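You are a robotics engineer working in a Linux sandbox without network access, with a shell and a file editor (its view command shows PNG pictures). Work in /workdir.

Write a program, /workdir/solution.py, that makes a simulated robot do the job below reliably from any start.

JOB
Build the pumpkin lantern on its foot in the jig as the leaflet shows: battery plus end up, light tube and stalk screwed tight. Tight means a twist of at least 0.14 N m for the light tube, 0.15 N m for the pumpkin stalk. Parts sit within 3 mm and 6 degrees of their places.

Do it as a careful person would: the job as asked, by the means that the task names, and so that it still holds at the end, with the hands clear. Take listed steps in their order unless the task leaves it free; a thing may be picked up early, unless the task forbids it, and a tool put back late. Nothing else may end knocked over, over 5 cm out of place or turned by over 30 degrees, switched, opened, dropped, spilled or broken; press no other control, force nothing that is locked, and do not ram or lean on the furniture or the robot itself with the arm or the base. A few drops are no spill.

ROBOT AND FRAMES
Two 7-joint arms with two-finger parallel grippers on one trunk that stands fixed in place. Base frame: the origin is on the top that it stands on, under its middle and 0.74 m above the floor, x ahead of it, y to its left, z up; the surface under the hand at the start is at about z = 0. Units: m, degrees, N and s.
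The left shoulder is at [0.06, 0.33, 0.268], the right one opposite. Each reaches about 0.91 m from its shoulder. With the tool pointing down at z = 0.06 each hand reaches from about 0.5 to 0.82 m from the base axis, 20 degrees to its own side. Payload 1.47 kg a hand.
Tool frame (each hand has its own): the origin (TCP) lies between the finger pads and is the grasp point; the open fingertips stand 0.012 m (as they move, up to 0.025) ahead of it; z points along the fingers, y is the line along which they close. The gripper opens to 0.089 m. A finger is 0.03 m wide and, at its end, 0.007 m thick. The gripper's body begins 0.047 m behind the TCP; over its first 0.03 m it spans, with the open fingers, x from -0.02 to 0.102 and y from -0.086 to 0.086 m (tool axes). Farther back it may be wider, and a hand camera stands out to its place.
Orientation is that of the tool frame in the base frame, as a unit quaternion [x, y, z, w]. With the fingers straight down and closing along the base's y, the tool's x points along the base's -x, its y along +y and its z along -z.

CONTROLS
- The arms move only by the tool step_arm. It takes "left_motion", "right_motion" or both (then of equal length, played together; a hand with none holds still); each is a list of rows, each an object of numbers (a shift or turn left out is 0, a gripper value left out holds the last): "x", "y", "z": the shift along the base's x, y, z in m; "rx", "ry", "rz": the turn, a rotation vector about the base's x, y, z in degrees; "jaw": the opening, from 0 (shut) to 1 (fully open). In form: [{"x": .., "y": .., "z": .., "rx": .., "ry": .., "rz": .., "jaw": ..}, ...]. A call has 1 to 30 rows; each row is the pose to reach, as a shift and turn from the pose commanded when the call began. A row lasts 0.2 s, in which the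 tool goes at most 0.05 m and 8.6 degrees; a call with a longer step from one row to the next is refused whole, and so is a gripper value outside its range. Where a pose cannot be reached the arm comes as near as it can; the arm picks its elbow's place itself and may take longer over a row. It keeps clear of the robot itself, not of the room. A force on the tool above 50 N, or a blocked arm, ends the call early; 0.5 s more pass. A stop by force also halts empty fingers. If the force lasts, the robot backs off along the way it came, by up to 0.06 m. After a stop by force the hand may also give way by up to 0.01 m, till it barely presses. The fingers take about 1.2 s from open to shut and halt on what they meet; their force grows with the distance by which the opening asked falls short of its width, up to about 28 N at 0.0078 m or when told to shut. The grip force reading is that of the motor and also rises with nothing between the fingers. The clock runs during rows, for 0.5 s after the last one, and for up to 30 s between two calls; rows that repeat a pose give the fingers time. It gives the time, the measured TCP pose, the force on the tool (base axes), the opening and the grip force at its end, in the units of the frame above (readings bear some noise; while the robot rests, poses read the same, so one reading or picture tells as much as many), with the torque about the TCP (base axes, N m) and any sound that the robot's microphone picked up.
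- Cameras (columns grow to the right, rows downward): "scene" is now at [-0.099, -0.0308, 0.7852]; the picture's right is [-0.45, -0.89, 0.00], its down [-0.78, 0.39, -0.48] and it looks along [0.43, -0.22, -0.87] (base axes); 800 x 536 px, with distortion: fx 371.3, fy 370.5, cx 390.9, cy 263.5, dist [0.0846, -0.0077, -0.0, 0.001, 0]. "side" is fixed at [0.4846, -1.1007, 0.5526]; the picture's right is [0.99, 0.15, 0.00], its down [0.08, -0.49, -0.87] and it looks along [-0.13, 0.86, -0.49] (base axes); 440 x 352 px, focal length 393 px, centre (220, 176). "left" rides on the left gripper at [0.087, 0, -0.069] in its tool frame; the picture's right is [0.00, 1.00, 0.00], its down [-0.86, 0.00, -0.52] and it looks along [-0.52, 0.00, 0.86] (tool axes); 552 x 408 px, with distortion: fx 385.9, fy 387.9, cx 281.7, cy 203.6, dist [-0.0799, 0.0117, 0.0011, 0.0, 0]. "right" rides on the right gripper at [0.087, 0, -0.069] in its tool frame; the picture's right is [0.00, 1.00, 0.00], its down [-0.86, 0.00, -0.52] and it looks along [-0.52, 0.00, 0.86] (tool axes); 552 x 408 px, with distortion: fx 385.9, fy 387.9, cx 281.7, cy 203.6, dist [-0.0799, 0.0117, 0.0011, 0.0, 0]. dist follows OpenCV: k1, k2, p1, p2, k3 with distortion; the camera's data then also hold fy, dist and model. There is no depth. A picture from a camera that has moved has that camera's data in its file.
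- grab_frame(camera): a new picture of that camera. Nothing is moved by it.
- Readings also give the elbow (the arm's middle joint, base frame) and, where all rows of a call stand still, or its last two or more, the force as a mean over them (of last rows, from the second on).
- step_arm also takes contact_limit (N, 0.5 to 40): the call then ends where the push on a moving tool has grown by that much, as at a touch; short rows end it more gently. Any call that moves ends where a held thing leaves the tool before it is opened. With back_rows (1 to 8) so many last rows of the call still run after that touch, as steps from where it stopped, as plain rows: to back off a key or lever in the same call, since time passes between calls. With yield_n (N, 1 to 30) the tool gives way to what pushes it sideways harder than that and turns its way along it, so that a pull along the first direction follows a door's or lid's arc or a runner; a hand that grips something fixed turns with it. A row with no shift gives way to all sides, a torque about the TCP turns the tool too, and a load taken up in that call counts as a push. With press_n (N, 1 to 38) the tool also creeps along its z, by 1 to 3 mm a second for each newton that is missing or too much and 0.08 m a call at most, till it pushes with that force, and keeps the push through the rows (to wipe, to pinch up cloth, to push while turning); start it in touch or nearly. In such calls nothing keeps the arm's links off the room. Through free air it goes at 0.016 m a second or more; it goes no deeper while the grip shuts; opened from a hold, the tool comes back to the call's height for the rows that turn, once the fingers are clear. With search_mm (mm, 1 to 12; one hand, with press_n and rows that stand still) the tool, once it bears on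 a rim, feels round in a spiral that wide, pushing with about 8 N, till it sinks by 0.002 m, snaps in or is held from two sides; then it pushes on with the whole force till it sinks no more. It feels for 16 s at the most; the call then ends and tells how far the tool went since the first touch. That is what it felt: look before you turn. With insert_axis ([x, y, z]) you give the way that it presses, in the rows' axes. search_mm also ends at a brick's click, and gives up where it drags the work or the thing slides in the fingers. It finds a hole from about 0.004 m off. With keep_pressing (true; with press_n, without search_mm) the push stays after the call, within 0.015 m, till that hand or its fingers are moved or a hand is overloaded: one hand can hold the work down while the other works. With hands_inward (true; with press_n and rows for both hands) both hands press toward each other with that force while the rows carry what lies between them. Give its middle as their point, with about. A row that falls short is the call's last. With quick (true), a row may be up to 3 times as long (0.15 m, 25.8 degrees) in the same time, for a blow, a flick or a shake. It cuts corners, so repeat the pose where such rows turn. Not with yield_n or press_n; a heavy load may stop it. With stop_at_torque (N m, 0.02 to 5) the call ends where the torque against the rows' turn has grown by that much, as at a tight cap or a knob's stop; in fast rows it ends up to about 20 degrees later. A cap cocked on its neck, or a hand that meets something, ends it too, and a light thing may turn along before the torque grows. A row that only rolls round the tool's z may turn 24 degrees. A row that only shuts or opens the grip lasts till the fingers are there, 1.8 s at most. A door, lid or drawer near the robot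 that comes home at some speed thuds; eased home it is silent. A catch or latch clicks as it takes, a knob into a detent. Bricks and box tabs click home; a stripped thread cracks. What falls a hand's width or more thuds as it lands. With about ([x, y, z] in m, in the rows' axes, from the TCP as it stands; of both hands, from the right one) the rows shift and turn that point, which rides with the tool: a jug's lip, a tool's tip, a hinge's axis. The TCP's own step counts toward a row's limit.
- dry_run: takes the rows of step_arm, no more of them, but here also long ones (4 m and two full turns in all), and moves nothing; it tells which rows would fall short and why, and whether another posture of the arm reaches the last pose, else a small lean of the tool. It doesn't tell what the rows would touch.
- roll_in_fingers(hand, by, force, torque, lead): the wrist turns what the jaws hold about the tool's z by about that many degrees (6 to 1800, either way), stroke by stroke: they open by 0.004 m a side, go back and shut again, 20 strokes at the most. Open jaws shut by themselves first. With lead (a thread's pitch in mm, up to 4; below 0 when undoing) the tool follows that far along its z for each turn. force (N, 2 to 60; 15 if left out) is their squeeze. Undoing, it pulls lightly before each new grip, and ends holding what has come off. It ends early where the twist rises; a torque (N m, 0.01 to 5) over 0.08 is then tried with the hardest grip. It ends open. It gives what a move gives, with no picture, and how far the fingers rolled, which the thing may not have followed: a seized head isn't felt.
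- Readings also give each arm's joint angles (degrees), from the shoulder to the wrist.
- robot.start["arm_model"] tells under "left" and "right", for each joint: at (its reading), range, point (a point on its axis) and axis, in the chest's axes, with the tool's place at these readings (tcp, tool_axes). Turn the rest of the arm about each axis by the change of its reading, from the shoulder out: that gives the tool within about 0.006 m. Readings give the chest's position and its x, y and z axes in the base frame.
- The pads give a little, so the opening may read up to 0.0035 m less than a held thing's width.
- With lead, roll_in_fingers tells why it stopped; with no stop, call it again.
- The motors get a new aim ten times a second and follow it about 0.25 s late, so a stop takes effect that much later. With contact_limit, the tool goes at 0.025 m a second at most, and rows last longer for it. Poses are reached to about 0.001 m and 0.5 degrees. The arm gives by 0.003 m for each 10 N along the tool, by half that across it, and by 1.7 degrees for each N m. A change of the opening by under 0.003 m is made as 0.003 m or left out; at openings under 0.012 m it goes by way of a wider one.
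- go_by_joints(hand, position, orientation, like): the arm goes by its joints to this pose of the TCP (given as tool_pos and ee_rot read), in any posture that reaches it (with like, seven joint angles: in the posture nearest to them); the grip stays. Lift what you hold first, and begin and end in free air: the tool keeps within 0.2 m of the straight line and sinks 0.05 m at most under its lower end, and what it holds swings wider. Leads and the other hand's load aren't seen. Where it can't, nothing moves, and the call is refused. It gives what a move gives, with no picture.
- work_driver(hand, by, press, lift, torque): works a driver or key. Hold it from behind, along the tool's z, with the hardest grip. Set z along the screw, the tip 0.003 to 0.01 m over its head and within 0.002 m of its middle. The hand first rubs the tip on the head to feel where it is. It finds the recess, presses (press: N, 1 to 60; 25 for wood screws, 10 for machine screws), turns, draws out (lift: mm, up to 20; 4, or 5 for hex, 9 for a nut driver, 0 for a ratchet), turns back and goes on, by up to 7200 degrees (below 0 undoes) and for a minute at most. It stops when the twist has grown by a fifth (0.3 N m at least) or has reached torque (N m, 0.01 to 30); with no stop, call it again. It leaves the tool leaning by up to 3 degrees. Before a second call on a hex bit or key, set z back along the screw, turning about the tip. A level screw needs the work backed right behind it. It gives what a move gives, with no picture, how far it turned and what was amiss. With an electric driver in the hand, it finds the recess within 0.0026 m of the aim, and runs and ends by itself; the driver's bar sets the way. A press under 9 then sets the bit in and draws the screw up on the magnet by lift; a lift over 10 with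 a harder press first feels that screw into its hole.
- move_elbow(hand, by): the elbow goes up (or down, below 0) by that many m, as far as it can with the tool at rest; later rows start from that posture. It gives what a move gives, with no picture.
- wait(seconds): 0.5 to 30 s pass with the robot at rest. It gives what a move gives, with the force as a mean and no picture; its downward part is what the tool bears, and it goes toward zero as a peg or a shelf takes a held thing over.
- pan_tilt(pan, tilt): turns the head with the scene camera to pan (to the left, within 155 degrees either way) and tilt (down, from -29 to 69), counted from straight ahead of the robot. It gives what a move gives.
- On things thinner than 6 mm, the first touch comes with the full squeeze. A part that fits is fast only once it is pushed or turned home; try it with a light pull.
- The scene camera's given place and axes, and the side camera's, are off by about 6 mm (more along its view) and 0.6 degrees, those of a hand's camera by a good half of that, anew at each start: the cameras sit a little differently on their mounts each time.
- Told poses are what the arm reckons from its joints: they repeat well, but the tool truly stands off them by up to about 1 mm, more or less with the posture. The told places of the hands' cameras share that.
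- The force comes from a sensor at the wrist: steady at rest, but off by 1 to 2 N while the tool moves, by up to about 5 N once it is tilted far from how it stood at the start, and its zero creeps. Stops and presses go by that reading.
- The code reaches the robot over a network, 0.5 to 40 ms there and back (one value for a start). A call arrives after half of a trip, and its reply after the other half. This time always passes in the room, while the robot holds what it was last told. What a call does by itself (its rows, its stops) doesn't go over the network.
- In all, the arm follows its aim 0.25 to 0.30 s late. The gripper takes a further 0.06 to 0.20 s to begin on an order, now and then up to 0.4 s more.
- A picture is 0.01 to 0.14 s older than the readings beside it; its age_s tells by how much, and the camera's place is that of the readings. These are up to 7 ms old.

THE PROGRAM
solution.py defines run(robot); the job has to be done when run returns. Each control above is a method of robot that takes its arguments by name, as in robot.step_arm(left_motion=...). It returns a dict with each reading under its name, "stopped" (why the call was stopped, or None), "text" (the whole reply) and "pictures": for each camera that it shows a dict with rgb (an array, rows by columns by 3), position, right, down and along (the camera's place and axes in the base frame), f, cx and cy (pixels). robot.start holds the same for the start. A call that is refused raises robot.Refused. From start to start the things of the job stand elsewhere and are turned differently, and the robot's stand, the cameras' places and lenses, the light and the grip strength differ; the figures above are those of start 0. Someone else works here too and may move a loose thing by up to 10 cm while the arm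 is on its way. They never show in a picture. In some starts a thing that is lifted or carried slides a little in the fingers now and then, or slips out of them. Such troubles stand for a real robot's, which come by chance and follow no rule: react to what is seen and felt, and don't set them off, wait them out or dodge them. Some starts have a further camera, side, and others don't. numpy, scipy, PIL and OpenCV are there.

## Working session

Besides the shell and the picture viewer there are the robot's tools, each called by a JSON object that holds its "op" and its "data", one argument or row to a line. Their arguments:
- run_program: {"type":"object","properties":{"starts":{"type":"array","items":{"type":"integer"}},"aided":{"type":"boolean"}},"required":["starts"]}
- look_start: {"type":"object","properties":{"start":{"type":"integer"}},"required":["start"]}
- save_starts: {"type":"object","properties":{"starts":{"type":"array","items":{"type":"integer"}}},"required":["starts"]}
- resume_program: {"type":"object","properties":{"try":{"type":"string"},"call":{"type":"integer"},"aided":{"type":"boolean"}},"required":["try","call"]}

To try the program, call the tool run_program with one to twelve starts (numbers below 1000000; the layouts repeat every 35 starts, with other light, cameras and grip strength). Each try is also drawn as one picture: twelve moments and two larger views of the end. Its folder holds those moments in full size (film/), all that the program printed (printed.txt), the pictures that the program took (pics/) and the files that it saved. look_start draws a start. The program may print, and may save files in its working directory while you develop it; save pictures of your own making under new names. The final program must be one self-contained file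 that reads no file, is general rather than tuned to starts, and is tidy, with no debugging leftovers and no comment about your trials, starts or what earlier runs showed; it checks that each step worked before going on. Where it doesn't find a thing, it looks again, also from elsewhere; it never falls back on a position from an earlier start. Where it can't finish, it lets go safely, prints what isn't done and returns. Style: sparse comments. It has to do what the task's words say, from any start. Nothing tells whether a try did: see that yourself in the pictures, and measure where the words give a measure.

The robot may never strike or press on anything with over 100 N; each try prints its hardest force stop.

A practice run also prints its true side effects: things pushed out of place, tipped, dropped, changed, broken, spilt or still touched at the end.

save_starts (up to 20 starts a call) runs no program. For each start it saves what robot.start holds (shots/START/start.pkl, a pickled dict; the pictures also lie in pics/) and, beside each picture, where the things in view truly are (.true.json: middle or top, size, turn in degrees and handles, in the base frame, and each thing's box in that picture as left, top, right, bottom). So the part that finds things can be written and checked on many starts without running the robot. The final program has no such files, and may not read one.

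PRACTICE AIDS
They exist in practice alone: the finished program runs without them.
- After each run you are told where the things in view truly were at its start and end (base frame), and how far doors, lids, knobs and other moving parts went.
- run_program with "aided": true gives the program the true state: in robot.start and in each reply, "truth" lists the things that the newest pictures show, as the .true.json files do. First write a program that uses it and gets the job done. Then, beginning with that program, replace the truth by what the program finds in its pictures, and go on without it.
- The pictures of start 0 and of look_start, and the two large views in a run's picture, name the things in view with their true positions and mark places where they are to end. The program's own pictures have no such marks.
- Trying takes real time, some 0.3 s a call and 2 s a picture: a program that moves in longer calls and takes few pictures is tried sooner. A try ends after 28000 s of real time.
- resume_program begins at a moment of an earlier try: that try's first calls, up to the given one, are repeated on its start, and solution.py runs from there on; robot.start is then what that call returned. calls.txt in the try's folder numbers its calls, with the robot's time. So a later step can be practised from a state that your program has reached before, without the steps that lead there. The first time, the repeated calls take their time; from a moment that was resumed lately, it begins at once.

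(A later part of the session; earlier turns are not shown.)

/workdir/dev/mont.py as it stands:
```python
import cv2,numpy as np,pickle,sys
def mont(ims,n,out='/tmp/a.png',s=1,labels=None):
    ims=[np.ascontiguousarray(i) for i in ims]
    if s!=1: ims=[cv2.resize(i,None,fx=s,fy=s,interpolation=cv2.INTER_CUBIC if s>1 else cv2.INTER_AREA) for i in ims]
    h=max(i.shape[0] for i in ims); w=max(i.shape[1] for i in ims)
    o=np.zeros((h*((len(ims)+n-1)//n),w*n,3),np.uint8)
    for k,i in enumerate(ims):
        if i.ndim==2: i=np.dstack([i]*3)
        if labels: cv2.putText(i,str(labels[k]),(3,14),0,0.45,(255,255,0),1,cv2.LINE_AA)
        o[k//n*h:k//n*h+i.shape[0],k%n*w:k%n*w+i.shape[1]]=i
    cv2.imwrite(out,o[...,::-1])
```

```bash
cd /workdir/dev; sed -n 330,570p h_hands.py
```

```text
        """Measures how the part lies in the hand, in doubt with both cameras."""
        thing, seen = self.held[hand], None
        if thing.kind is not TUBE:
            seen = self.measure([self.picture(hand)], hand)
            slide, swing = gap(self.tool(hand) @ thing.pose, seen.pose)
            seen = seen if slide < 0.008 and swing < 8 and seen.quality > 0.5 else None
        if seen is None or seen.quality < 0.65 or thing.misses:
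            pics = self.side_view(hand)
            both = self.measure([self.picture(hand)] + pics, hand)
            seen = both if both.quality > 0.4 else seen
        if seen is None:
            raise Trouble(f"the {thing.kind.name} is not seen in the {hand} hand")
        thing.pose = inv(self.tool(hand)) @ seen.pose

    def plan_handover(self, giver):
        """The giver's pose and joints, the taker's grasp, and its pose and joints in free air."""
        taker, thing = OTHER[giver], self.held[giver]
        across = np.sign(self.arms[taker].shoulder[1]) * 90
        foot = self.foot[giver][:3, 3]
        spots = np.array([(x, y, z) for x in (0.2, 0.28, 0.36, 0.44) for y in np.arange(-0.24, 0.25, 0.08) for z in (0.14, 0.2)])
        spot_costs = 6 * spots[:, 2] + 25 * np.maximum(0.22 - np.linalg.norm((spots - foot)[:, :2], axis=1), 0) + 2 * abs(spots[:, 1])
        gives, takes, costs, grasps = [], [], [], []
        for grasp in partners(thing):
            second = thing.pose @ grasp.pose
            lateral = unit(EZ - second[:3, 2])
            down = -EX if second[2, 2] < -0.9 else EZ
            local = frame(apply(thing.pose, thing.kind.centre), axes(lateral, down))
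            for azimuth, lean, pitch in np.stack(np.meshgrid([-40, -20, 0, 20, 40], [0, 30, 55], [-25, 0, 25]), -1).reshape(-1, 3):
                R = turn(EZ, azimuth) @ turn(EY, -lean) @ turn(EX, pitch) @ axes(heading(across), -EZ)
                for spot, cost in zip(spots, spot_costs):
                    gives.append(frame(spot, R) @ inv(local))
                    takes.append(backed(gives[-1] @ second, 0.09))
                    costs.append(cost + (abs(azimuth) + lean + abs(pitch)) / 80)
                    grasps.append(grasp)
        if not gives:
            return None
        order = np.argsort(costs + self.rng.uniform(0, 2, len(costs)))
        mine = self.space(giver, other=self.folded(taker))
        theirs = self.space(taker, 0.05, None, ("held",), self.folded(giver))
        gives, takes, costs = np.array(gives), np.array(takes), np.array(costs)
        for chunk in np.split(order, range(150, len(order), 150)):
            chunk = chunk[(mine.hand_slack(gives[chunk]) >= 0) & (theirs.hand_slack(takes[chunk]) >= 0)]
            best = [{i: (cost, q) for cost, i, q in self.ranked(hand, tools[chunk], space)[::-1]} if len(chunk) else {}
                    for hand, tools, space in ((giver, gives, mine), (taker, takes, theirs))]
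            for i in sorted(set(best[0]) & set(best[1]), key=lambda i: costs[chunk[i]] + best[0][i][0] + best[1][i][0])[:6]:
                k, grasp = chunk[i], grasps[chunk[i]]
                tools = np.array([backed(takes[k], -d) for d in np.linspace(0, 0.09, 4)])
                q, good = self.arms[taker].solve(tools, np.tile(best[1][i][1], (4, 1)))
                near = self.space(taker, grasp.width + 0.014, None, ("held",), (best[0][i][1], gives[k], self.width(giver)), margin=0.002)
                if good.all() and np.abs(q[0] - q[-1]).max() < 0.6 and near.slack(q).min() >= 0:
                    return gives[k], best[0][i][1], grasp, takes[k], q[0]
        return None

    def hand_over(self, giver):
        """Passes the part to the other hand, which takes it with a final grasp; False if there is no way."""
        taker, thing = OTHER[giver], self.held[giver]
        plan = self.plan_handover(giver)
        if plan is None:
            return False
        if not self.travel(giver, *plan[:2]):
            self.make_room(giver, plan[0][:3, 3])
            if not self.travel(giver, *plan[:2]):
                return False
        grasp, wait, q = plan[2:]
        self.jaw(taker, grasp.width + 0.014)
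        if not self.travel(taker, wait, q, self.space(taker, margin=0.012)):
            return False
        for _ in range(2):
            seen = self.measure([self.picture(taker), self.picture(giver)], giver)
            if seen.quality < 0.4:
                raise Trouble(f"the {thing.kind.name} is not seen in the {giver} hand")
            slid = gap(self.tool(giver) @ thing.pose, seen.pose)
            if slid[0] > 0.012 or slid[1] > 10:
                thing.pose = inv(self.tool(giver)) @ seen.pose
                raise Trouble(f"the {thing.kind.name} has slid in the {giver} hand")
            goal = self.nearest_grasp(seen, grasp, wait)
            if self.line(taker, backed(goal, 0.025))["stopped"]:
                raise Trouble("the hands met")
            if seen.quality > 0.7:
                break
        self.close_in(taker, goal, 5)
        self.grip(taker, grasp)
        log("forces", self.force(giver), self.force(taker))  # DBG
        self.jaw(giver, thing.grasp.width + 0.012)
        self.held[giver] = None
        self.hold(taker, thing, seen.pose, grasp, goal)
        self.line(giver, backed(self.tool(giver), 0.06))
        return True

    def awkwardness(self, spots, room):
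        """How hard it would be to grip a part at these spots, which leave so much room round it."""
        reach = self.reach(spots)
        return (40 * np.maximum(0.07 - room, 0) + 30 * np.maximum(0.33 - reach, 0) + 10 * np.maximum(reach - 0.5, 0)
                + 20 * np.maximum(0.22 - spots[:, 0], 0) + self.rng.uniform(0, 0.3, len(spots)))

    def free_spots(self, hand):
        """Spots for the part in this hand, the best first, and their costs."""
        spots = apply(self.leaflet, [(x, y, 0) for x in np.arange(-0.42, 0.43, 0.03) for y in np.arange(-0.54, -0.13, 0.03)])
        room = self.space(hand).tree.query(spots + 0.02 * EZ)[0] - self.held[hand].kind.radius
        foot, shoulder, tool = (np.linalg.norm((spots - p)[:, :2], axis=1)
                                for p in (self.foot[hand][:3, 3], self.arms[hand].shoulder, self.tool(hand)[:3, 3]))
        costs = self.awkwardness(spots, room) + 20 * np.maximum(0.2 - foot, 0) + 10 * np.maximum(shoulder - 0.55, 0) + 2 * tool
        best = []
        for i in np.argsort(costs):
            if room[i] > 0.015 and len(best) < 14 and all(np.linalg.norm(spots[i] - spots[k]) > 0.05 for k in best):
                best.append(i)
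        return spots[best], costs[best]

    def put_down(self, hand):
        """Sets the part down on a free spot, in the best way of resting that this grasp allows."""
        thing = self.held[hand]
        spots, costs = self.free_spots(hand)
        self.make_room(hand, spots[0])
        near = self.space(hand, self.width(hand) + 0.012, None, margin=0.01, floor=0.0005)
        for rest in restings(thing):
            poses = [flat(*spot[:2], yaw) @ rest for spot in spots for yaw in range(0, 360, 45)]
            for _, i, q in self.ranked(hand, np.array(poses) @ inv(thing.pose), near, np.repeat(costs, 8))[:8]:
                out = self.way_out(hand, poses[i] @ inv(thing.pose), q, near, self.space(hand), [EZ])
                if out and self.travel(hand, *out):
                    self.attempt(self.examine, hand)
                    if not self.held[hand]:
                        return True
                    goal = poses[i] @ inv(thing.pose)
                    self.line(hand, shifted(goal, (out[0][2, 3] - goal[2, 3]) * EZ))
                    self.line(hand, shifted(goal, -0.006 * EZ), 0.005, contact_limit=2.5)
                    self.let_go(hand)
                    self.withdraw(hand, (thing,))
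                    return True
        return False

    def pushes(self, group, near):
        """Tool poses with the shut fingertips just behind these parts, the shift that pushes the first clear, and a cost for each."""
        thing = group[0]
        points, centre = np.vstack([apply(t.pose, t.kind.points) for t in group]), thing.centre()
        least = min(near.tree.query(points)[0].min(), 0.004) - 0.0025
        tips = box_corners(near.boxes[:2]).reshape(-1, 3)
        leans = [(0, 0)] + [(lean, azimuth) for lean in (25, 45) for azimuth in range(0, 360, 45)]
        for way in map(heading, range(0, 360, 20)):
            clear = [near.tree.query(points + s * way)[0].min() >= least for s in np.arange(0.01, 0.071, 0.01)]
            length = 0.01 * (clear + [False]).index(False)
            if length > 0.025:
                spot = (centre + length * way)[None]
                cost = self.awkwardness(spot, near.tree.query(spot)[0] - thing.kind.radius)[0]
                cost += 4 * sum(angle(way, before) < 35 for before in thing.pushed)
                for lean, azimuth in leans:
                    for side in (1, -1):
                        R = turn(heading(azimuth), lean) @ axes(-EZ, side * np.cross(EZ, way))
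                        low = tips @ R[2]
                        middle = R @ (finger_reach(0) * EZ + tips[low < low.min() + 0.004].mean(0) * [1, 1, 0])
                        T = frame([*(centre - middle)[:2], 0.002 - low.min()], R)
                        tools = np.array([shifted(T, -d * way) for d in np.arange(0, 0.1, 0.005)])
                        free = np.flatnonzero(near.near_hand(tools, points, np.zeros(len(points))) < 0.006)
                        if len(free) and free[-1] < len(tools) - 1:
                            yield tools[free[-1] + 1], (length + 0.007) * way, cost + lean / 60

    def nudge(self, thing):
        """Pushes a part that cannot be gripped toward open room, every other time with those that touch it."""
        options, group = [], [thing] + self.neighbours(thing, 0.012) * (thing.misses % 2)
        for hand in HANDS:
            idle = self.asides(OTHER[hand], thing.centre())[0]
            near = self.space(hand, 0, None, group, idle, margin=0.003, floor=0.001)
            pushes = list(self.pushes(group, near))
            spaces = near, self.space(hand, 0, None, other=idle, margin=0.002, floor=0.001), self.space(hand, 0, None, other=idle)
            if pushes:
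                options += [(cost, hand, *pushes[i][:2], q, spaces)
                            for cost, i, q in self.ranked(hand, [p[0] for p in pushes], near, [p[2] for p in pushes])]
        for _, hand, T, shift, q, (near, close, wide) in sorted(options, key=lambda o: o[0])[:60]:
            joints, good = self.arms[hand].solve(np.array([shifted(T, s * shift) for s in np.linspace(0, 1, 6)]), np.tile(q, (6, 1)))
            out = good.all() and near.slack(joints).min() >= 0 and self.way_out(hand, T, q, close, wide, [-T[:3, 2]] + UPWARD)
            if out:
                self.make_room(hand, thing.centre())
                self.jaw(hand, 0)
                if self.travel(hand, *out):
                    log("nudge", hand, thing.centre(), shift, angle(T[:3, 2], -EZ))  # DBG
                    thing.pushed, thing.berth = thing.pushed + [shift], 0.003
                    self.line(hand, blend(T, out[0], 0.03 / max(gap(T, out[0])[0], 0.03)))
                    self.close_in(hand, T, 4)
                    self.line(hand, shifted(T, shift), 0.0025, contact_limit=4)
                    for part in group:
                        part.pose = shifted(part.pose, self.tool(hand)[:3, 3] - T[:3, 3] - 0.007 * unit(shift))
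                    self.line(hand, shifted(self.tool(hand), -0.008 * unit(shift)))
                    self.withdraw(hand, group)
                    return

    def let_go(self, hand, spare=0.012):
        thing, self.held[hand] = self.held[hand], None
        thing.pose = self.tool(hand) @ thing.pose
        self.things.append(thing)
        self.jaw(hand, thing.grasp.width + spare)
        return thing

    def neighbours(self, thing, within=0.04):
        """The loose parts round this one, the nearest first."""
        tree = cKDTree(apply(thing.pose, thing.kind.points))
        rooms = {t: tree.query(apply(t.pose, t.kind.points))[0].min() for t in self.things if t is not thing and not t.placed}
        return [t for t in sorted(rooms, key=rooms.get) if rooms[t] < within]

    def cover(self, thing):
        """A loose part that lies on this one, or None."""
        mine = apply(thing.pose, thing.kind.points)
        for other in self.neighbours(thing):
            theirs = apply(other.pose, other.kind.points)
            distance, i = cKDTree(mine[:, :2]).query(theirs[:, :2])
            over = distance < 0.002
            if over.sum() > 12 and (theirs[over, 2] - mine[i[over], 2]).mean() > 0.005:
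                return other
        return None

    def choose(self, kind):
        """The part to pick up next and a plan for it: one of this kind, or else one that is in its way."""
        foot = self.foot["left"][:3, 3]
        wanted = sorted(self.loose(kind), key=lambda t: np.linalg.norm(t.centre() - foot) + 0.3 * t.misses - 0.5 * t.quality)
        free = [t for t in wanted if not self.cover(t)]
        for thing in free + [u for t in wanted if t.misses for u in self.neighbours(t) if not self.cover(u)] + wanted:
            plan = self.plan_pick(thing, HANDS)
            if plan:
                return thing, plan
        return min(wanted, key=lambda t: t.misses), None

    def fetch(self, kind):
        """Gets a part of this kind into a hand with a final grasp, and gives that hand."""
        for _ in range(5):
            hand = next((h for h in HANDS if self.held[h]), None)
            if hand is None:
                self.find(kind)
                hand = self.pick(*self.choose(kind))
            if self.held[hand].kind is kind:
                if serves(self.held[hand]):
                    return hand
                if self.hand_over(hand):
                    return OTHER[hand]
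            if not self.put_down(hand):
                break
        raise Trouble(f"the {kind.name} could not be taken in a way that serves")
```

```bash
cd /workdir/dev; cat i_job.py
```

```text
from h_hands import *
#<<<


# ---------------------------------------------------------------- the lantern

ORDER = (BATTERY, TUBE, LOBE, CROWN, LEAF, STALK)
# The height of each part's origin over the foot's underside where it meets a rim, and where it sits.
MEETS = {BATTERY: 0.032, TUBE: 0.032, LOBE: 0.074, CROWN: 0.152, LEAF: 0.152, STALK: 0.152}
SITS = {BATTERY: 0.004, TUBE: 0.0185, LOBE: 0.06, CROWN: 0.107, LEAF: 0.1313, STALK: 0.1393}
# Pitch and length of each thread in mm, and the twist to tighten it with in N m.
THREADS = {TUBE: (2.0, 6.0, 0.21), STALK: (1.25, 7.1, 0.22)}
# The last twist in N m, how often it is to be felt, and the step in degrees by which it is reached.
FIRM = {TUBE: (0.26, 1, 0.6), STALK: (0.24, 3, 2.5)}
# The stalk takes the leaf along, so the leaf is put on this many degrees ahead and set straight at the end.
LEAF_LEAD = 27
BLADE = [Grasp([31, 0, -4], -EZ, side * EX, 32) for side in (1, -1)]


class Job(Hands):
    """Puts the parts on the foot in the leaflet's order."""

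    ready, finished, unsure, failures = False, False, None, 0

    def placed(self, kind):
        return [t for t in self.things if t.kind is kind and t.placed]

    def due(self):
        return [kind for kind in ORDER if len(self.placed(kind)) < kind.count]

    def places(self, hand, kind, flipped=False):
        """The poses in which the next part of this kind may sit."""
        foot = self.foot[hand] @ flat(0, 0, 0, SITS[kind])
        if kind is not LOBE:
            return [foot @ flat(0, 0, a) for a in ([LEAF_LEAD] if kind is LEAF else range(0, 360, 30))]
        slots = [foot @ flat(0, 0, a) @ frame(SLOT_RADIUS * EX, turn(EX, 180 * flipped)) for a in range(0, 360, 60)]
        return [T for T in slots if all(gap(T, t.pose)[0] > 0.015 for t in self.placed(LOBE))]

    def hover(self, hand):
        """Carries the part to free air over a place for it, and gives that place."""
        thing = self.held[hand]
        self.make_room(hand, self.foot[hand][:3, 3])
        near = self.space(hand, self.width(hand) + 0.006, None, ("foot", "wood"), margin=-0.001, floor=0.01)
        places = self.places(hand, thing.kind, thing.pose[2, 2] > 0)
        # Slots beside a loose lobe are filled last, to leave room for gripping it.
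        crowding = [sum(40 * max(0.17 - np.linalg.norm((t.centre() - T[:3, 3])[:2]), 0) for t in self.loose(LOBE)) for T in places]
        for _, i, q in self.ranked(hand, np.array(places) @ inv(thing.pose), near, crowding)[:30]:
            out = self.way_out(hand, places[i] @ inv(thing.pose), q, near, self.space(hand), [EZ])
            if out and self.travel(hand, *out):
                return places[i]
        raise Trouble(f"the {thing.kind.name} cannot be brought to its place")

    def bring(self, hand):
        """Lowers the part to just over its place, and gives that place."""
        thing = self.held[hand]
        kind, place, assumed = thing.kind, self.hover(hand), thing.pose
        self.examine(hand)
        if not serves(thing):
            raise Trouble(f"the {kind.name} has slid in the {hand} hand")
        if gap(assumed, thing.pose)[0] > 0.006:
            place = self.hover(hand)
        held = self.tool(hand) @ thing.pose
        if kind not in (LOBE, LEAF):
            place = place @ flat(0, 0, bearing(place[:3, :3].T @ held[:3, 0]))
        goal = place @ inv(thing.pose)
        self.line(hand, shifted(goal, (held[2, 3] - place[2, 3]) * EZ))
        if self.line(hand, shifted(goal, (MEETS[kind] - SITS[kind] + 0.006) * EZ), 0.005, contact_limit=5)["stopped"]:
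            self.say(hand, "early", place)  # DBG
            raise Trouble(f"the {kind.name} met something above its place")
        return place

    def insert(self, hand, place):
        """Lowers the part till it sits or meets its thread, and feels for the way where it bears on a rim."""
        kind = self.held[hand].kind
        goal = shifted(place @ inv(self.held[hand].pose), THREADS.get(kind, (0, 0))[1] / 1000 * EZ)
        rim = MEETS[kind] - SITS[kind]
        for k in range(9 if kind is LOBE else 4):
            if k > 1 and kind is LOBE and self.tool(hand)[2, 3] - goal[2, 3] > rim / 2:
                aside = 0.001 * np.sqrt(k - 1) * heading(137.5 * k)
                self.line(hand, shifted(goal, aside + (rim + 0.002) * EZ), 0.003)
            elif k % 2 and kind is not LOBE:
                self.call("step_arm", **{hand + "_motion": [{"z": 0}] * 5}, press_n=8, search_mm=3 + k, insert_axis=[0, 0, -1])
                self.say(hand, "felt", place)  # DBG
            deep = frame([*self.tool(hand)[:2, 3], goal[2, 3] - 0.008], goal[:3, :3])
            reply = self.line(hand, deep, 0.004, contact_limit=10 if kind is LOBE and k < 2 else 7)
            self.say(hand, "down", place)  # DBG
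            short = self.tool(hand)[2, 3] - goal[2, 3]
            if not reply["stopped"] and self.force(hand)[2] < 3:
                raise Trouble(f"the {kind.name} met nothing at its place")
            if short < 0.003 or kind is TUBE and k == 1 and short < rim:
                return
        raise Trouble(f"the {kind.name} does not go into its place")

    def say(self, hand, what, place=None):  # DBG
        base = self.foot[hand] if place is None else place  # DBG
        p = (inv(base) @ self.tool(hand) @ (self.held[hand].pose if self.held[hand] else np.eye(4)))[:3, 3]  # DBG
        extra = [l[:110] for l in self.state["text"].split("\n") if not l.startswith(("left", "right", "chest", "head", "t:", "stopped", "truth"))]  # DBG
        log(what, hand, p * 1000, "F", self.force(hand), "M", np.array(self.state[hand + "_moment"]), self.width(hand), bool(self.state["stopped"]), extra)  # DBG

    def roll(self, hand, kind, degrees, firmness=1.0):
        """Turns a threaded part by up to so many degrees, below 0 to undo it; gives why it stopped before."""
        pitch, _, torque = THREADS[kind]
        sense, left = int(np.sign(degrees)), abs(degrees)
        while left > 30:
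            reply = self.call("roll_in_fingers", hand=hand, by=sense * min(1800, left), force=20,
                              torque=firmness * torque, lead=sense * pitch)
            self.say(hand, "roll")  # DBG
            if reply["stopped"]:
                return reply["stopped"]
            left -= max(abs(reply["fingers rolled"]), 180)
        return ""

    def tighten(self, hand, thing):
        """Gives a part its last degrees slowly, since a fast stop springs back; tells whether it is tight."""
        def spin(degrees, rows):
            self.call("step_arm", **{hand + "_motion": [{"rz": degrees * min(k / (rows - 2), 1)} for k in range(1, rows + 1)]})
            return self.state[hand + "_moment"][2]

        firm, times, step = FIRM[thing.kind]
        self.jaw(hand, thing.grasp.width + 0.014)
        wrist = np.degrees(self.joints(hand)[6]) * self.arms[hand].spin[6] @ self.arms[hand].rest[:3, 2]
        zero, twists = spin(np.clip(wrist - 70, 0, 100), 14), []
        self.jaw(hand, 0)
        while len(twists) * step < 85 and sum(t > firm for t in twists) < times:
            twists.append(spin(-step, 3) - zero)
            log("tighten", twists[-1], 0, self.yaws(len(twists) - 1))  # DBG
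        self.jaw(hand, thing.grasp.width + 0.012)
        return max(twists) > THREADS[thing.kind][2] - 0.04

    def yaws(self, k=0):  # DBG
        if k % 5: return ""  # DBG
        truth = self.robot.grab_frame(camera="scene").get("truth") if "truth" in self.robot.start else None  # DBG
        return {t["name"][-5:]: t["yaw"] for t in truth or [] if t["name"][-4:] in ("leaf", "foot", "tube", "talk", "rown")}  # DBG

    def feel_top(self, hand, top):
        """By how much the shut fingertips find the top of the lantern higher than this point."""
        R = self.tool(hand)[:3, :3]
        goal = frame(top + finger_reach(0) * EZ, axes(-EZ, R[:, 0]))
        self.line(hand, shifted(self.tool(hand), (goal[2, 3] + 0.016 - self.tool(hand)[2, 3]) * EZ), 0.015)
        self.jaw(hand, 0)
        self.line(hand, shifted(goal, -0.005 * EZ), 0.004, contact_limit=3)
        return self.tool(hand)[2, 3] - goal[2, 3]

    def screw(self, hand, place):
        """Screws the part tight and feels that it is down; else takes it off again."""
        thing = self.held[hand]
        kind, here = thing.kind, self.tool(hand)
        pitch, length, _ = THREADS[kind]
        degrees = 360 * int(length / pitch + 3)
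        start = here @ thing.pose
        coaxial = frame([*start[:2, 3], start[2, 3] + thing.grasp.pose[2, 3]], axes(-EZ, here[:3, 0]))
        self.held[hand] = None
        if gap(here, coaxial)[0] > 0.002 or gap(here, coaxial)[1] > 2:
            log("recentre", gap(here, coaxial))  # DBG
            self.jaw(hand, thing.grasp.width + 0.008)
            self.line(hand, coaxial, 0.002)
        thing.pose, thing.placed = place, True
        self.things.append(thing)
        self.unsure = f"the {kind.name} is caught on its thread"
        tight = "rose to the torque" in self.roll(hand, kind, degrees) and self.tighten(hand, thing)
        grip = self.tool(hand)
        proud = self.feel_top(hand, apply(place, kind.shape.vertices[:, 2].max() * EZ))
        log("proud", proud * 1000, tight)  # DBG
        self.line(hand, shifted(self.tool(hand), 0.01 * EZ))
        if tight and abs(proud) < 0.0025:
            self.unsure = None
            return
        if proud > -0.004:
            self.jaw(hand, thing.grasp.width + 0.012)
            self.line(hand, grip, 0.005, contact_limit=6)
            if "come off" not in self.roll(hand, kind, -degrees - 720, 2.0):
                raise Trouble(self.unsure)
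            thing.pose, thing.placed, self.held[hand] = inv(coaxial) @ start, False, thing
        self.things.remove(thing)
        self.unsure = None
        raise Trouble(f"the {kind.name} did not screw down")

    def review(self, hand):
        """Looks at the lantern, and strikes off the parts that do not show in their places."""
        parts = [t for t in self.things if t.placed]
        top = apply(self.foot[hand], 0.6 * max(SITS[t.kind] for t in parts) * EZ)
        tree = {t: cKDTree(np.vstack([apply(u.pose, u.kind.points) for u in parts if u is not t] + [self.solids["foot"]])) for t in parts}
        out, doubtful = bearing(top - self.arms[hand].shoulder), [t for t in parts if t.kind not in THREADS]
        for azimuth in (0, 120, 240):
            pic = self.view(hand, top, [(d, out + azimuth + a, s, abs(a) / 60 + abs(s - 20) / 20 + 5 * d)
                                        for d in (0.26, 0.32) for a in range(-180, 180, 30) for s in (12, 20, 30)])
            if pic is None:
                break
            shares = {t: self.showing(pic, t, tree[t]) for t in doubtful}
            log("yaws", [(t["name"][-5:], t["yaw"]) for t in self.truth or [] if t["name"][-4:] in ("leaf", "foot", "tube")], round(bearing(self.foot[hand][:3, 0]), 1))  # DBG
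            log("review", [(t.kind.name, round(float(s), 2)) for t, s in shares.items()])  # DBG
            doubtful = [t for t in doubtful if shares[t] < 0.6]
            if not doubtful:
                return
        if pic:
            self.things = [t for t in self.things if t not in doubtful]
            raise Trouble("not in its place: " + ", ".join(t.kind.name for t in doubtful))

    @staticmethod
    def showing(pic, thing, others):
        """The share of a part's visible surface that has its colour; 1 if it is covered."""
        kind = thing.kind
        points, normals = apply(thing.pose, kind.points), kind.normals @ thing.pose[:3, :3].T
        toward, px = unit(pic.pose[:3, 3] - points), pic.project(points)
        sight = points + np.arange(0.002, 0.12, 0.003)[:, None, None] * toward
        clear = (((normals * toward).sum(1) > 0.25) & (others.query(sight, distance_upper_bound=0.005)[0].min(0) > 0.0035)
                 & pic.inside(px) & (sample(pic.hidden, px) == 0))
        right = np.concatenate([sample(soft(pic, name), px)[which & clear] for name, which in kind.colours(kind.points)])
        return right.mean() if len(right) > 8 else 1.0

    @staticmethod
    def sighted(kind, pics, place):
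        """The part as the pictures show it near this place, where a leaf may point any way."""
        if kind is LEAF:
            poses = [place @ flat(0, 0, a) for a in range(0, 360, 2)]
            blades = np.array([apply(T, kind.points[kind.points[:, 0] > 0.018]) for T in poses])
            place = poses[sum(sample(soft(pic, "lime"), pic.project(blades)).sum(1) for pic in pics).argmax()]
        return fit(kind, pics, place, place, np.array([0.002, 0.002, 0.002, 0.03, 0.03, 0.1 if kind.symmetry else 1e-4]))

    def fell_in(self, kind, spot):
        """Looks whether a part that was lost at this spot has dropped into its place, and gives the hand that saw it there."""
        hand = self.by_shoulder(spot)[0]
        top = apply(self.foot[hand], (SITS[kind] + 0.03 * (kind is BATTERY)) * EZ)
        if kind in THREADS or kind is not self.due()[0] or np.linalg.norm((spot - top)[:2]) > 0.08:
            return None
        pics = [self.inspect(hand, top, bearing(top - spot))]
        pics.append(self.inspect(hand, top, bearing(pics[0].pose[:3, 2])))
        for place in self.places(hand, kind)[:6 if kind is LOBE else 1]:
            seen = self.sighted(kind, pics, place)
            log("fell", kind.name, f"q{seen.quality:.2f} s{seen.shown:.2f}", (seen.pose - place)[:3, 3] * 1000, angle(seen.pose[:3, 2], EZ), self.versus(seen))  # DBG
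            if seen.quality > 0.55 and seen.shown > 0.25 and gap(seen.pose, place)[0] < 0.003 and angle(seen.pose[:3, 2], EZ) < 4:
                seen.placed = True
                self.things = [t for t in self.things if t.kind is not kind or np.linalg.norm(t.centre() - seen.centre()) > 0.03]
                self.things.append(seen)
                self.lost = None
                return hand
        return None

    def leaf_yaw(self, hand):
        """Looks at the leaf, and gives the degrees by which it points off the foot's x axis."""
        leaf, = self.placed(LEAF)
        place = self.foot[hand] @ flat(0, 0, 0, SITS[LEAF])
        for k in range(5):
            pic = self.view(hand, apply(leaf.pose, 0.02 * EX), [
                (d, bearing(leaf.pose[:3, 0]) + a, s, abs(abs(a) - 180) / 90 + s / 20 + 10 * d + self.rng.uniform(0, k))
                for d in (0.2, 0.25, 0.31) for a in range(-180, 180, 30) for s in (8, 18, 30)])
            if pic:
                self.screen(pic, [t for t in self.things if t.kind is not STALK])
                seen = self.sighted(LEAF, [pic], place)
                yaw = bearing(place[:3, :3].T @ seen.pose[:3, 0])
                log("leaf", f"q{seen.quality:.2f} s{seen.shown:.2f} yaw {yaw:.1f}", (seen.pose - place)[:3, 3] * 1000, self.yaws(), round(bearing(self.foot[hand][:3, 0]), 1))  # DBG
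                if seen.quality > 0.4:
                    leaf.pose = place @ flat(0, 0, yaw)
                    return yaw
        raise Trouble("the leaf is not seen on the lantern")

    def grip_blade(self, hand, leaf):
        tools = [leaf.pose @ grasp.pose for grasp in BLADE]
        self.jaw(hand, 0.046)
        near = self.space(hand, 0.046, None, self.placed(LEAF) + self.placed(STALK), margin=0.0, floor=0.01)
        for _, i, q in self.ranked(hand, tools, near)[:10]:
            out = self.way_out(hand, tools[i], q, near, self.space(hand), [EZ])
            if out and self.travel(hand, *out):
                self.close_in(hand, tools[i], 4)
                return self.grip(hand, BLADE[i])
        raise Trouble(f"the {hand} hand cannot get to the leaf")

    def turn_leaf(self, hand, wanted):
        """Turns the leaf by its blade to point so many degrees off the foot's x axis, and gives what it shows then.

        Under the stalk it is only turned clockwise, which cannot undo a thread."""
        leaf, = self.placed(LEAF)
        self.make_room(hand, leaf.centre())
        for _ in range(7):
            yaw = self.leaf_yaw(hand)
            by = float(np.clip(wrap(wanted - yaw), -45, 45))
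            if abs(by) < 2.5 or by > 0 and self.placed(STALK):
                return yaw
            self.grip_blade(hand, leaf)
            rows = int(abs(by) / 3) + 1
            self.call("step_arm", **{hand + "_motion": [{"rz": by * min((k + 1) / rows, 1)} for k in range(rows + 2)]},
                      about=(leaf.pose - self.tool(hand))[:3, 3].tolist(), contact_limit=7)
            self.say(hand, "turned")  # DBG
            self.jaw(hand, 0.046)
            leaf.pose = leaf.pose @ flat(0, 0, by)
            self.withdraw(hand, self.placed(LEAF) + self.placed(STALK), back=False)
        raise Trouble("the leaf does not turn")

    def lead_leaf(self, hand):
        if not self.attempt(self.turn_leaf, hand, LEAF_LEAD):
            self.recover()

    def finish(self):
        hand = self.by_distance(self.foot["left"][:3, 3])[self.failures % 2]
        yaw = self.turn_leaf(hand, 0.5)
        self.review(hand)
        self.finished, self.unsure = True, f"the leaf points {yaw:.0f} degrees off" if abs(yaw) > 6 else None

    def add(self, kind):
        hand = self.lost and self.fell_in(*self.lost)
        if not hand:
            hand = self.fetch(kind)
            if kind is STALK and self.failures:
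                self.lead_leaf(OTHER[hand])
            place = self.bring(hand)
            self.insert(hand, place)
            if kind in THREADS:
                self.screw(hand, place)
            else:
                thing = self.let_go(hand, 0.006)
                thing.pose, thing.placed = place, True
            self.withdraw(hand, self.placed(kind), back=False)
        if kind is LEAF:
            self.lead_leaf(hand)
        if kind is TUBE:
            self.remeasure_foot()
        elif kind not in self.due() and kind is not STALK:
            self.review(hand)

    def recover(self):
        """Brings both hands back into free air."""
        for hand in sorted(HANDS, key=lambda h: self.held[h] is not None):
            if not self.held[hand] and self.state[hand + "_gripper_force"] > 5:
                self.jaw(hand, self.width(hand) + 0.012)
            if self.held[hand]:
                self.held[hand].misses += 1
            self.withdraw(hand, back=not self.held[hand])

    def prepare(self):
        self.settle()
        self.survey(lambda: all(sum(t.quality > k.least + 0.15 for t in self.loose(k)) >= k.count for k in KINDS), (5, 22))
        self.floor, self.ready = 0.075, True

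    def build(self):
        while not self.finished and not self.unsure and self.failures < 20:
            left = sum(not t.placed for t in self.things)  # DBG
            log("=== add", [k.name for k in self.due()[:1]], left)  # DBG
            self.snapshot(None, None, True)  # DBG
            step = [self.prepare] if not self.ready else [self.add, self.due()[0]] if self.due() else [self.finish]
            if self.attempt(*step):
                self.failures = 0
            else:
                self.failures += 1
                self.attempt(self.recover)
        for hand in HANDS:
            if self.held[hand]:
                self.attempt(self.put_down, hand)
            self.attempt(self.make_room, OTHER[hand], self.foot.get(hand, frame(0.35 * EX))[:3, 3])
        undone = [self.unsure] * bool(self.unsure) + [f"the {kind.name} is not on" for kind in self.due()]
        undone += ["the leaf is not set straight"] * (not self.finished)
        print("Not done: " + "; ".join(undone) if undone else "The lantern is built.")


def run(robot):
    Job(robot).build()
```

```bash
cd /workdir/dev; cat f_rig.py; cat /tmp/t1.py; cat off.py
```

```text
from e_parts import *
#<<<


# ---------------------------------------------------------------- the robot

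class Trouble(Exception):
    """A step did not work."""


class Rig:
    """Moves the arms clear of the room and takes pictures."""

    def __init__(self, robot):
        self.robot, self.state = robot, dict(robot.start)
        chest = np.array(self.state["chest position"])
        self.arms = {h: Arm(self.state["arm_model"][h], chest) for h in HANDS}
        self.camera = {h: inv(self.tool(h)) @ Picture(self.state["pictures"][h]).told for h in HANDS}
        self.mount = {h: np.eye(4) for h in HANDS}
        self.tones = {}
        self.solids = {"mast": mast_points()}
        self.walls = [(EX, -0.3)]
        self.things, self.held, self.lost = [], {h: None for h in HANDS}, None
        self.floor = 0.15
        self.rng = np.random.default_rng(0)

    def call(self, name, **arguments):
        reply = getattr(self.robot, name)(**arguments)
        self.state.update(reply)
        NOW[0] = self.state["t"]  # DBG
        self.trace(name, arguments, reply)  # DBG
        if reply["stopped"] and "contact_limit" not in arguments: log("stopped", name, reply["stopped"])  # DBG
        if "sound" in reply["text"]: log("sound", [l for l in reply["text"].split("\n") if "sound" in l])  # DBG
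        for hand, thing in self.held.items():
            if thing and self.width(hand) < thing.grasp.width / 2:
                self.held[hand], self.lost = None, (thing.kind, apply(self.tool(hand), thing.centre()))
                raise Trouble(f"the {thing.kind.name} slipped out of the {hand} hand")
        return reply

    def attempt(self, step, *arguments):
        """Runs one step and tells whether it worked."""
        try:
            step(*arguments)
            return True
        except Exception as why:
            print(f"{step.__name__}: {why}")
            self.snapshot(step, why)  # DBG
            return False

    def tool(self, hand):
        return frame(self.state[hand + "_tool_pos"], Rotation.from_quat(self.state[hand + "_ee_rot"]).as_matrix())

    def joints(self, hand):
        return np.radians(self.state[hand + "_joint angles"])

    def width(self, hand):
        return self.state[hand + "_grip_width"]

    def force(self, hand):
        return np.array(self.state[hand + "_ft_force"])

    def balls(self, q, hand):
        arm = self.arms[hand]
        return np.column_stack([arm.spheres(arm.links(q[None]))[0], arm.radii])

    def develop(self, data, camera):
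        pic = Picture(data)
        if camera in HANDS:
            pic.hand, pic.tool, pic.pose = camera, pic.told @ inv(self.camera[camera]), pic.told @ self.mount[camera]
        globe = unit(box_points([-1, -1, -1], [1, 1, 1], 0.7))
        for hand in HANDS:
            boxes = hand_boxes(self.width(hand))
            block_boxes(pic, self.tool(hand), boxes[:6] if hand == camera else boxes)
            for *centre, radius in self.balls(self.joints(hand), hand):
                block(pic, centre + 1.1 * radius * globe)
        mast = self.solids["mast"]
        for lo, hi in ((0, 0.08), (0.08, 0.116), (0.116, 0.3), (0.25, 0.6)):
            block(pic, mast[(mast[:, 2] > lo) & (mast[:, 2] < hi)])
        tone = table_tone(pic)
        tones = self.tones.setdefault(camera, [])
        if tone is not None:
            tones.append(tone)
        usual = np.median(tones, 0) if tones else np.full(3, 125.0)
        pic.tone = usual / usual[1] * (usual if tone is None else tone)[1]
        return pic

    def picture(self, camera):
        for _ in range(3 * (camera in HANDS)):
            before = self.tool(camera)
            self.call("wait", seconds=0.5)
            if gap(before, self.tool(camera))[0] < 0.0025:
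                break
        reply = self.robot.grab_frame(camera=camera)
        self.truth = reply.get("truth")  # DBG
        return self.develop(reply["pictures"][camera], camera)

    def space(self, hand, width=None, load="held", skip=(), other=None, **margins):
        """The obstacles for one arm; other is a planned (joints, tool pose, opening) of the second arm."""
        second = OTHER[hand]
        q, tool, opening = other or (self.joints(second), self.tool(second), self.width(second))
        points = [apply(tool, hand_points(opening))] + [p for name, p in self.solids.items() if name not in skip]
        points += [apply(t.pose, t.kind.points) for t in self.things if t not in skip]
        theirs, mine = self.held[second], self.held[hand]
        if theirs and "held" not in skip:
            points.append(apply(tool @ theirs.pose, theirs.kind.points))
        if isinstance(load, str):
            load = apply(mine.pose, mine.kind.hull) if mine else None
        margins.setdefault("floor", self.floor)
        return Space(self.arms[hand], np.vstack(points), self.balls(q, second), self.walls,
                     self.width(hand) if width is None else width, load, **margins)

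    def ranked(self, hand, goals, space, costs=0.0):
        """Clear postures for these tool poses, best first, as (cost, index of the goal, joints)."""
        goals = np.asarray(goals)
        costs = np.zeros(len(goals)) + costs
        free = np.flatnonzero(space.hand_slack(goals) >= 0)
        if not len(free):
            return []
        arm = self.arms[hand]
        q, index = arm.postures(goals[free])
        if not len(q):
            return []
        index, slack = free[index], space.slack(q)
        cost = costs[index] + arm.strain(q) + 0.25 * np.abs(q - self.joints(hand)).max(1)
        return [(cost[k], index[k], q[k]) for k in np.argsort(cost) if slack[k] >= 0]

    def travel(self, hand, goal, q, space=None):
        """Goes by a planned way to this pose and posture; False if there is none."""
        space = space or self.space(hand)
        for attempt in range(3):
            path = space.route(self.joints(hand), q, self.rng, plain=not attempt)
            if path is None:
                return False
            if self.follow(hand, path, goal):
                return True
        return False

    def follow(self, hand, path, goal):
        """Goes through these postures, halving each stretch that bends too much or is refused; False if one is missed."""
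        while path:
            here = self.joints(hand)
            tools = self.arms[hand].tool(np.linspace(here, path[0], 11))
            points, T = tools[:, :3, 3], tools[-1] if len(path) > 1 else goal
            if (np.linalg.norm(points - np.linspace(points[0], points[-1], 11), axis=1).max() > 0.12
                    or min(points[0, 2], points[-1, 2]) - points[:, 2].min() > 0.03):
                path.insert(0, (here + path[0]) / 2)
                continue
            try:
                reply = self.call("go_by_joints", hand=hand, position=T[:3, 3].tolist(), like=np.degrees(path[0]).tolist(),
                                  orientation=Rotation.from_matrix(T[:3, :3]).as_quat().tolist())
            except self.robot.Refused:
                log("refused", hand, np.degrees(here).round(), np.degrees(path[0]).round())  # DBG
                if np.abs(path[0] - here).max() < 0.25:
                    return False
                path.insert(0, (here + path[0]) / 2)
                continue
            if np.abs(self.joints(hand) - path[0]).max() > 0.5: log("posture", np.degrees(self.joints(hand)).round(), np.degrees(path[0]).round())  # DBG
            if reply["stopped"]:
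                raise Trouble(f"the {hand} arm stopped on its way: {reply['stopped']}")
            if np.abs(self.joints(hand) - path.pop(0)).max() > 0.45:
                return False
        return True

    def go(self, hand, goals, costs=0.0, space=None):
        """Goes to the best of these poses that can be reached; gives its index or None."""
        space = space or self.space(hand)
        for _, index, q in self.ranked(hand, goals, space, costs)[:4]:
            if self.travel(hand, goals[index], q, space):
                return index
        return None

    def line(self, hand, goal, step=0.02, **options):
        """Moves the tool straight to a pose."""
        here = self.tool(hand)
        distance, degrees = gap(here, goal)
        n = int(np.clip(np.ceil(max(distance / step, degrees / 6)), 1, 30))
        whole = np.r_[goal[:3, 3] - here[:3, 3], np.degrees(rotvec(goal[:3, :3] @ here[:3, :3].T))]
        rows = [dict(zip(("x", "y", "z", "rx", "ry", "rz"), (whole * (k + 1) / n).tolist())) for k in range(n)]
        return self.call("step_arm", **{hand + "_motion": rows}, **options)

    def jaw(self, hand, width):
        self.call("step_arm", **{hand + "_motion": [{"jaw": float(np.clip(width / OPEN, 0, 1))}]})
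        return self.width(hand)

    def view_pose(self, hand, target, distance, azimuth, slant):
        """The tool pose from which the camera looks at a point along this azimuth, so many degrees off the plumb."""
        R = turn(np.cross(EZ, heading(azimuth)), -slant) @ axes(-EZ, np.cross(EZ, heading(azimuth)))
        return frame(target - distance * R[:, 2], R) @ inv(self.camera[hand])
import sys; sys.path.insert(0,'/workdir/dev')
from off import *
np.set_printoptions(precision=2,suppress=True)
run='048_start51'; j=offline(run,161)
T=flat(0.494,0.633,0); ims=[]
ns=[int(os.path.basename(f)[:3]) for f in sorted(glob.glob(f'/workdir/runs/{run}/pics/*left.png'))]
k=0
for n in ns:
    if n<130: continue
    p=runpic(j,run,n,0.044)
    if agreement(TUBE,[p],[T])[0][0]<0.6: continue
    j.screen(p); t=refit(TUBE,[p],T); colour(p,'cream'); h,s,v=p.cache['hsv']
    body=Shape([lathe([(20,14),(95,14)])]).mask(p,T)>0
    print(n,'tone',p.tone,f'q{t.quality:.2f}',np.array(agreement(TUBE,[p],[T])).ravel(),'h',np.percentile(h[body],[10,50,90]),'s',np.percentile(s[body],[10,50,90]),'v',np.percentile(v[body],[10,50,90]))
    ims.append(draw(TUBE,p,t.pose,220)); q=copy.copy(p); q.rgb=np.dstack([colour(p,'cream')*255,colour(p,'black')*255,0*h]).astype(np.uint8); ims.append(draw(TUBE,q,t.pose,220))
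    k+=1
    if k>11: break
mont(ims,6)
import sys; sys.path.insert(0,'/workdir/dev')
import os; os.chdir('/tmp')
import pickle,glob,re
from i_job import *
import a_geom
from mont import mont
OBJ={('k',k.name):k for k in KINDS}; OBJ.update({('g',k.name,i):g for k in KINDS for i,g in enumerate(GRASPS[k])})
def rich(o,seen):
    if isinstance(o,tuple):
        if o[0]=='OBJ': return OBJ.get(o[1])
        if o[0]=='tuple': return tuple(rich(v,seen) for v in o[1])
        if o[1] not in seen:
            c={'Thing':Thing,'Picture':Picture}[o[0]]; x=seen[o[1]]=c.__new__(c); x.__dict__.update(rich(o[2],seen))
            if c is Picture: x.cache={}; x.__dict__.setdefault('parts',{}); x.__dict__.setdefault('fixed',x.hidden)
            else: x.__dict__.setdefault('pushed',[]); x.__dict__.setdefault('berth',0.003)
        return seen[o[1]]
    if isinstance(o,dict): return {k:rich(v,seen) for k,v in o.items()}
    if isinstance(o,list): return [rich(v,seen) for v in o]
    return o
class R: Refused=KeyError
def offline(run,snap=None):
    fs=sorted(glob.glob(f'/workdir/runs/{run}/snap_*.pkl'))
    f=f'/workdir/runs/{run}/end.pkl' if snap=='end' else fs[0] if snap is None else min(fs,key=lambda f:abs(int(f[-8:-4])-snap))
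    d=rich(pickle.load(open(f,'rb')),{})
    r=R(); r.start=dict(d['state']); r.start['pictures']=pickle.load(open('/workdir/shots/0/start.pkl','rb'))['pictures']
    Job.versus=lambda s,t:''; Job.snapshot=lambda *a:None
    j=Job(r); j.__dict__.update(d); return j
def draw(kind,pic,T,size=330):
    pts,n=kind.outline(pic,T); px=pic.project(apply(T,pts)) if len(pts) else pic.size[None]/2
    w=int(min(np.ptp(px,axis=0).max()/2+22,260)); c=(px.min(0)/2+px.max(0)/2).astype(int)-w; s=size/(2*w)
    im=(255*(pic.rgb/255.)**0.7).astype(np.uint8); cv2.drawContours(im,cv2.findContours(pic.hidden,cv2.RETR_LIST,cv2.CHAIN_APPROX_NONE)[0],-1,(160,0,160))
    im=cv2.warpAffine(im,np.array([[s,0,(0.5-c[0])*s-.5],[0,s,(0.5-c[1])*s-.5]]),(size,size),flags=cv2.INTER_CUBIC)
    for q in (px-c+.5)*s-.5: cv2.circle(im,tuple(np.round(q).astype(int)),0,(0,255,255))
    return im
def fits(j,n=4):
    ims=[];lab=[]
    for tag,t,kind,pics,T,*_ in j.LOG[-n:]:
        for p in pics: ims.append(draw(kind,p,T)); lab.append(f'{tag} {t:.0f} {p.hand}')
    mont(ims,4,labels=lab)
def runpic(j,run,n,width=0.0):
    import json
    f=glob.glob(f'/workdir/runs/{run}/pics/{n:03d}_*.png')[0]; d=json.load(open(f[:-3]+'json')); d['rgb']=cv2.imread(f)[...,::-1]; h=f[:-4].split('_')[-1]
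    p=Picture(d); p.hand=h; p.tool=p.told@inv(j.camera[h]); p.pose=p.told@j.mount[h]; block_boxes(p,p.tool,hand_boxes(width)[:6])
    t=table_tone(p); u=np.median(j.tones[h],0); p.tone=u/u[1]*(u if t is None else t)[1]; return p
def runpics(run,t0,t1):
    ts={int(l.split()[0]):float(l.split()[1]) for l in open(f'/workdir/runs/{run}/calls.txt') if l[0].isdigit()}
    ns=sorted(int(os.path.basename(f).split('_')[0]) for f in glob.glob(f'/workdir/runs/{run}/pics/*.png'))
    return [n for n in ns if t0<=ts.get(n,-1)<=t1]
if __name__=='__main__':
    j=offline(sys.argv[1],int(sys.argv[2]) if len(sys.argv)>2 else None); fits(j,int(sys.argv[3]) if len(sys.argv)>3 else 4)
    for t in j.things: print(t.kind.name,t.centre(),f'q{t.quality:.2f} s{t.shown:.2f}',t.placed,t.misses)
```

```bash
cd /workdir/dev; python3 /tmp/t1.py
```

```text
134 tone [155.55 146.5  137.82] q0.26 [1.   0.26 0.13] h [ 44.    48.69 176.74] s [0.02 0.05 0.08] v [1.12 1.22 1.31]
159 tone [150.77 142.   133.59] q0.46 [0.93 0.42 0.14] h [ 43.11  73.25 227.19] s [0.02 0.05 0.1 ] v [0.34 1.14 1.48]
193 tone [162.45 153.   143.93] q0.72 [0.97 0.62 0.14] h [37.47 45.1  67.63] s [0.03 0.06 0.16] v [0.82 1.08 1.23]
196 tone [158.21 149.   140.17] q0.22 [1.   0.15 0.13] h [ 44.44  51.79 204.25] s [0.01 0.04 0.07] v [1.06 1.2  1.28]
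222 tone [139.09 131.   123.24] q0.93 [1.   0.86 0.1 ] h [39.65 46.94 53.05] s [0.05 0.08 0.14] v [1.06 1.48 1.62]
225 tone [163.52 154.   144.87] q0.29 [1.   0.21 0.13] h [ 44.54 104.31 207.13] s [0.01 0.04 0.06] v [1.06 1.22 1.31]
242 tone [144.4  136.   127.94] q0.93 [1.   0.86 0.1 ] h [39.8  46.85 53.74] s [0.05 0.08 0.14] v [1.07 1.47 1.63]
245 tone [148.65 140.   131.7 ] q0.30 [1.   0.23 0.13] h [ 44.23 133.75 207.71] s [0.01 0.04 0.06] v [1.07 1.23 1.34]
259 tone [155.02 146.   137.35] q0.90 [1.   0.84 0.1 ] h [40.72 47.07 53.68] s [0.05 0.07 0.14] v [1.07 1.48 1.61]
262 tone [142.28 134.   126.06] q0.13 [1.   0.13 0.13] h [ 44.22  72.36 205.82] s [0.01 0.04 0.06] v [1.08 1.22 1.3 ]
277 tone [153.96 145.   136.41] q0.87 [1.   0.84 0.1 ] h [39.47 47.08 54.23] s [0.05 0.07 0.14] v [1.05 1.47 1.61]
281 tone [150.77 142.   133.59] q0.26 [1.   0.22 0.13] h [ 41.59  63.46 207.69] s [0.01 0.04 0.06] v [1.06 1.19 1.31]
```

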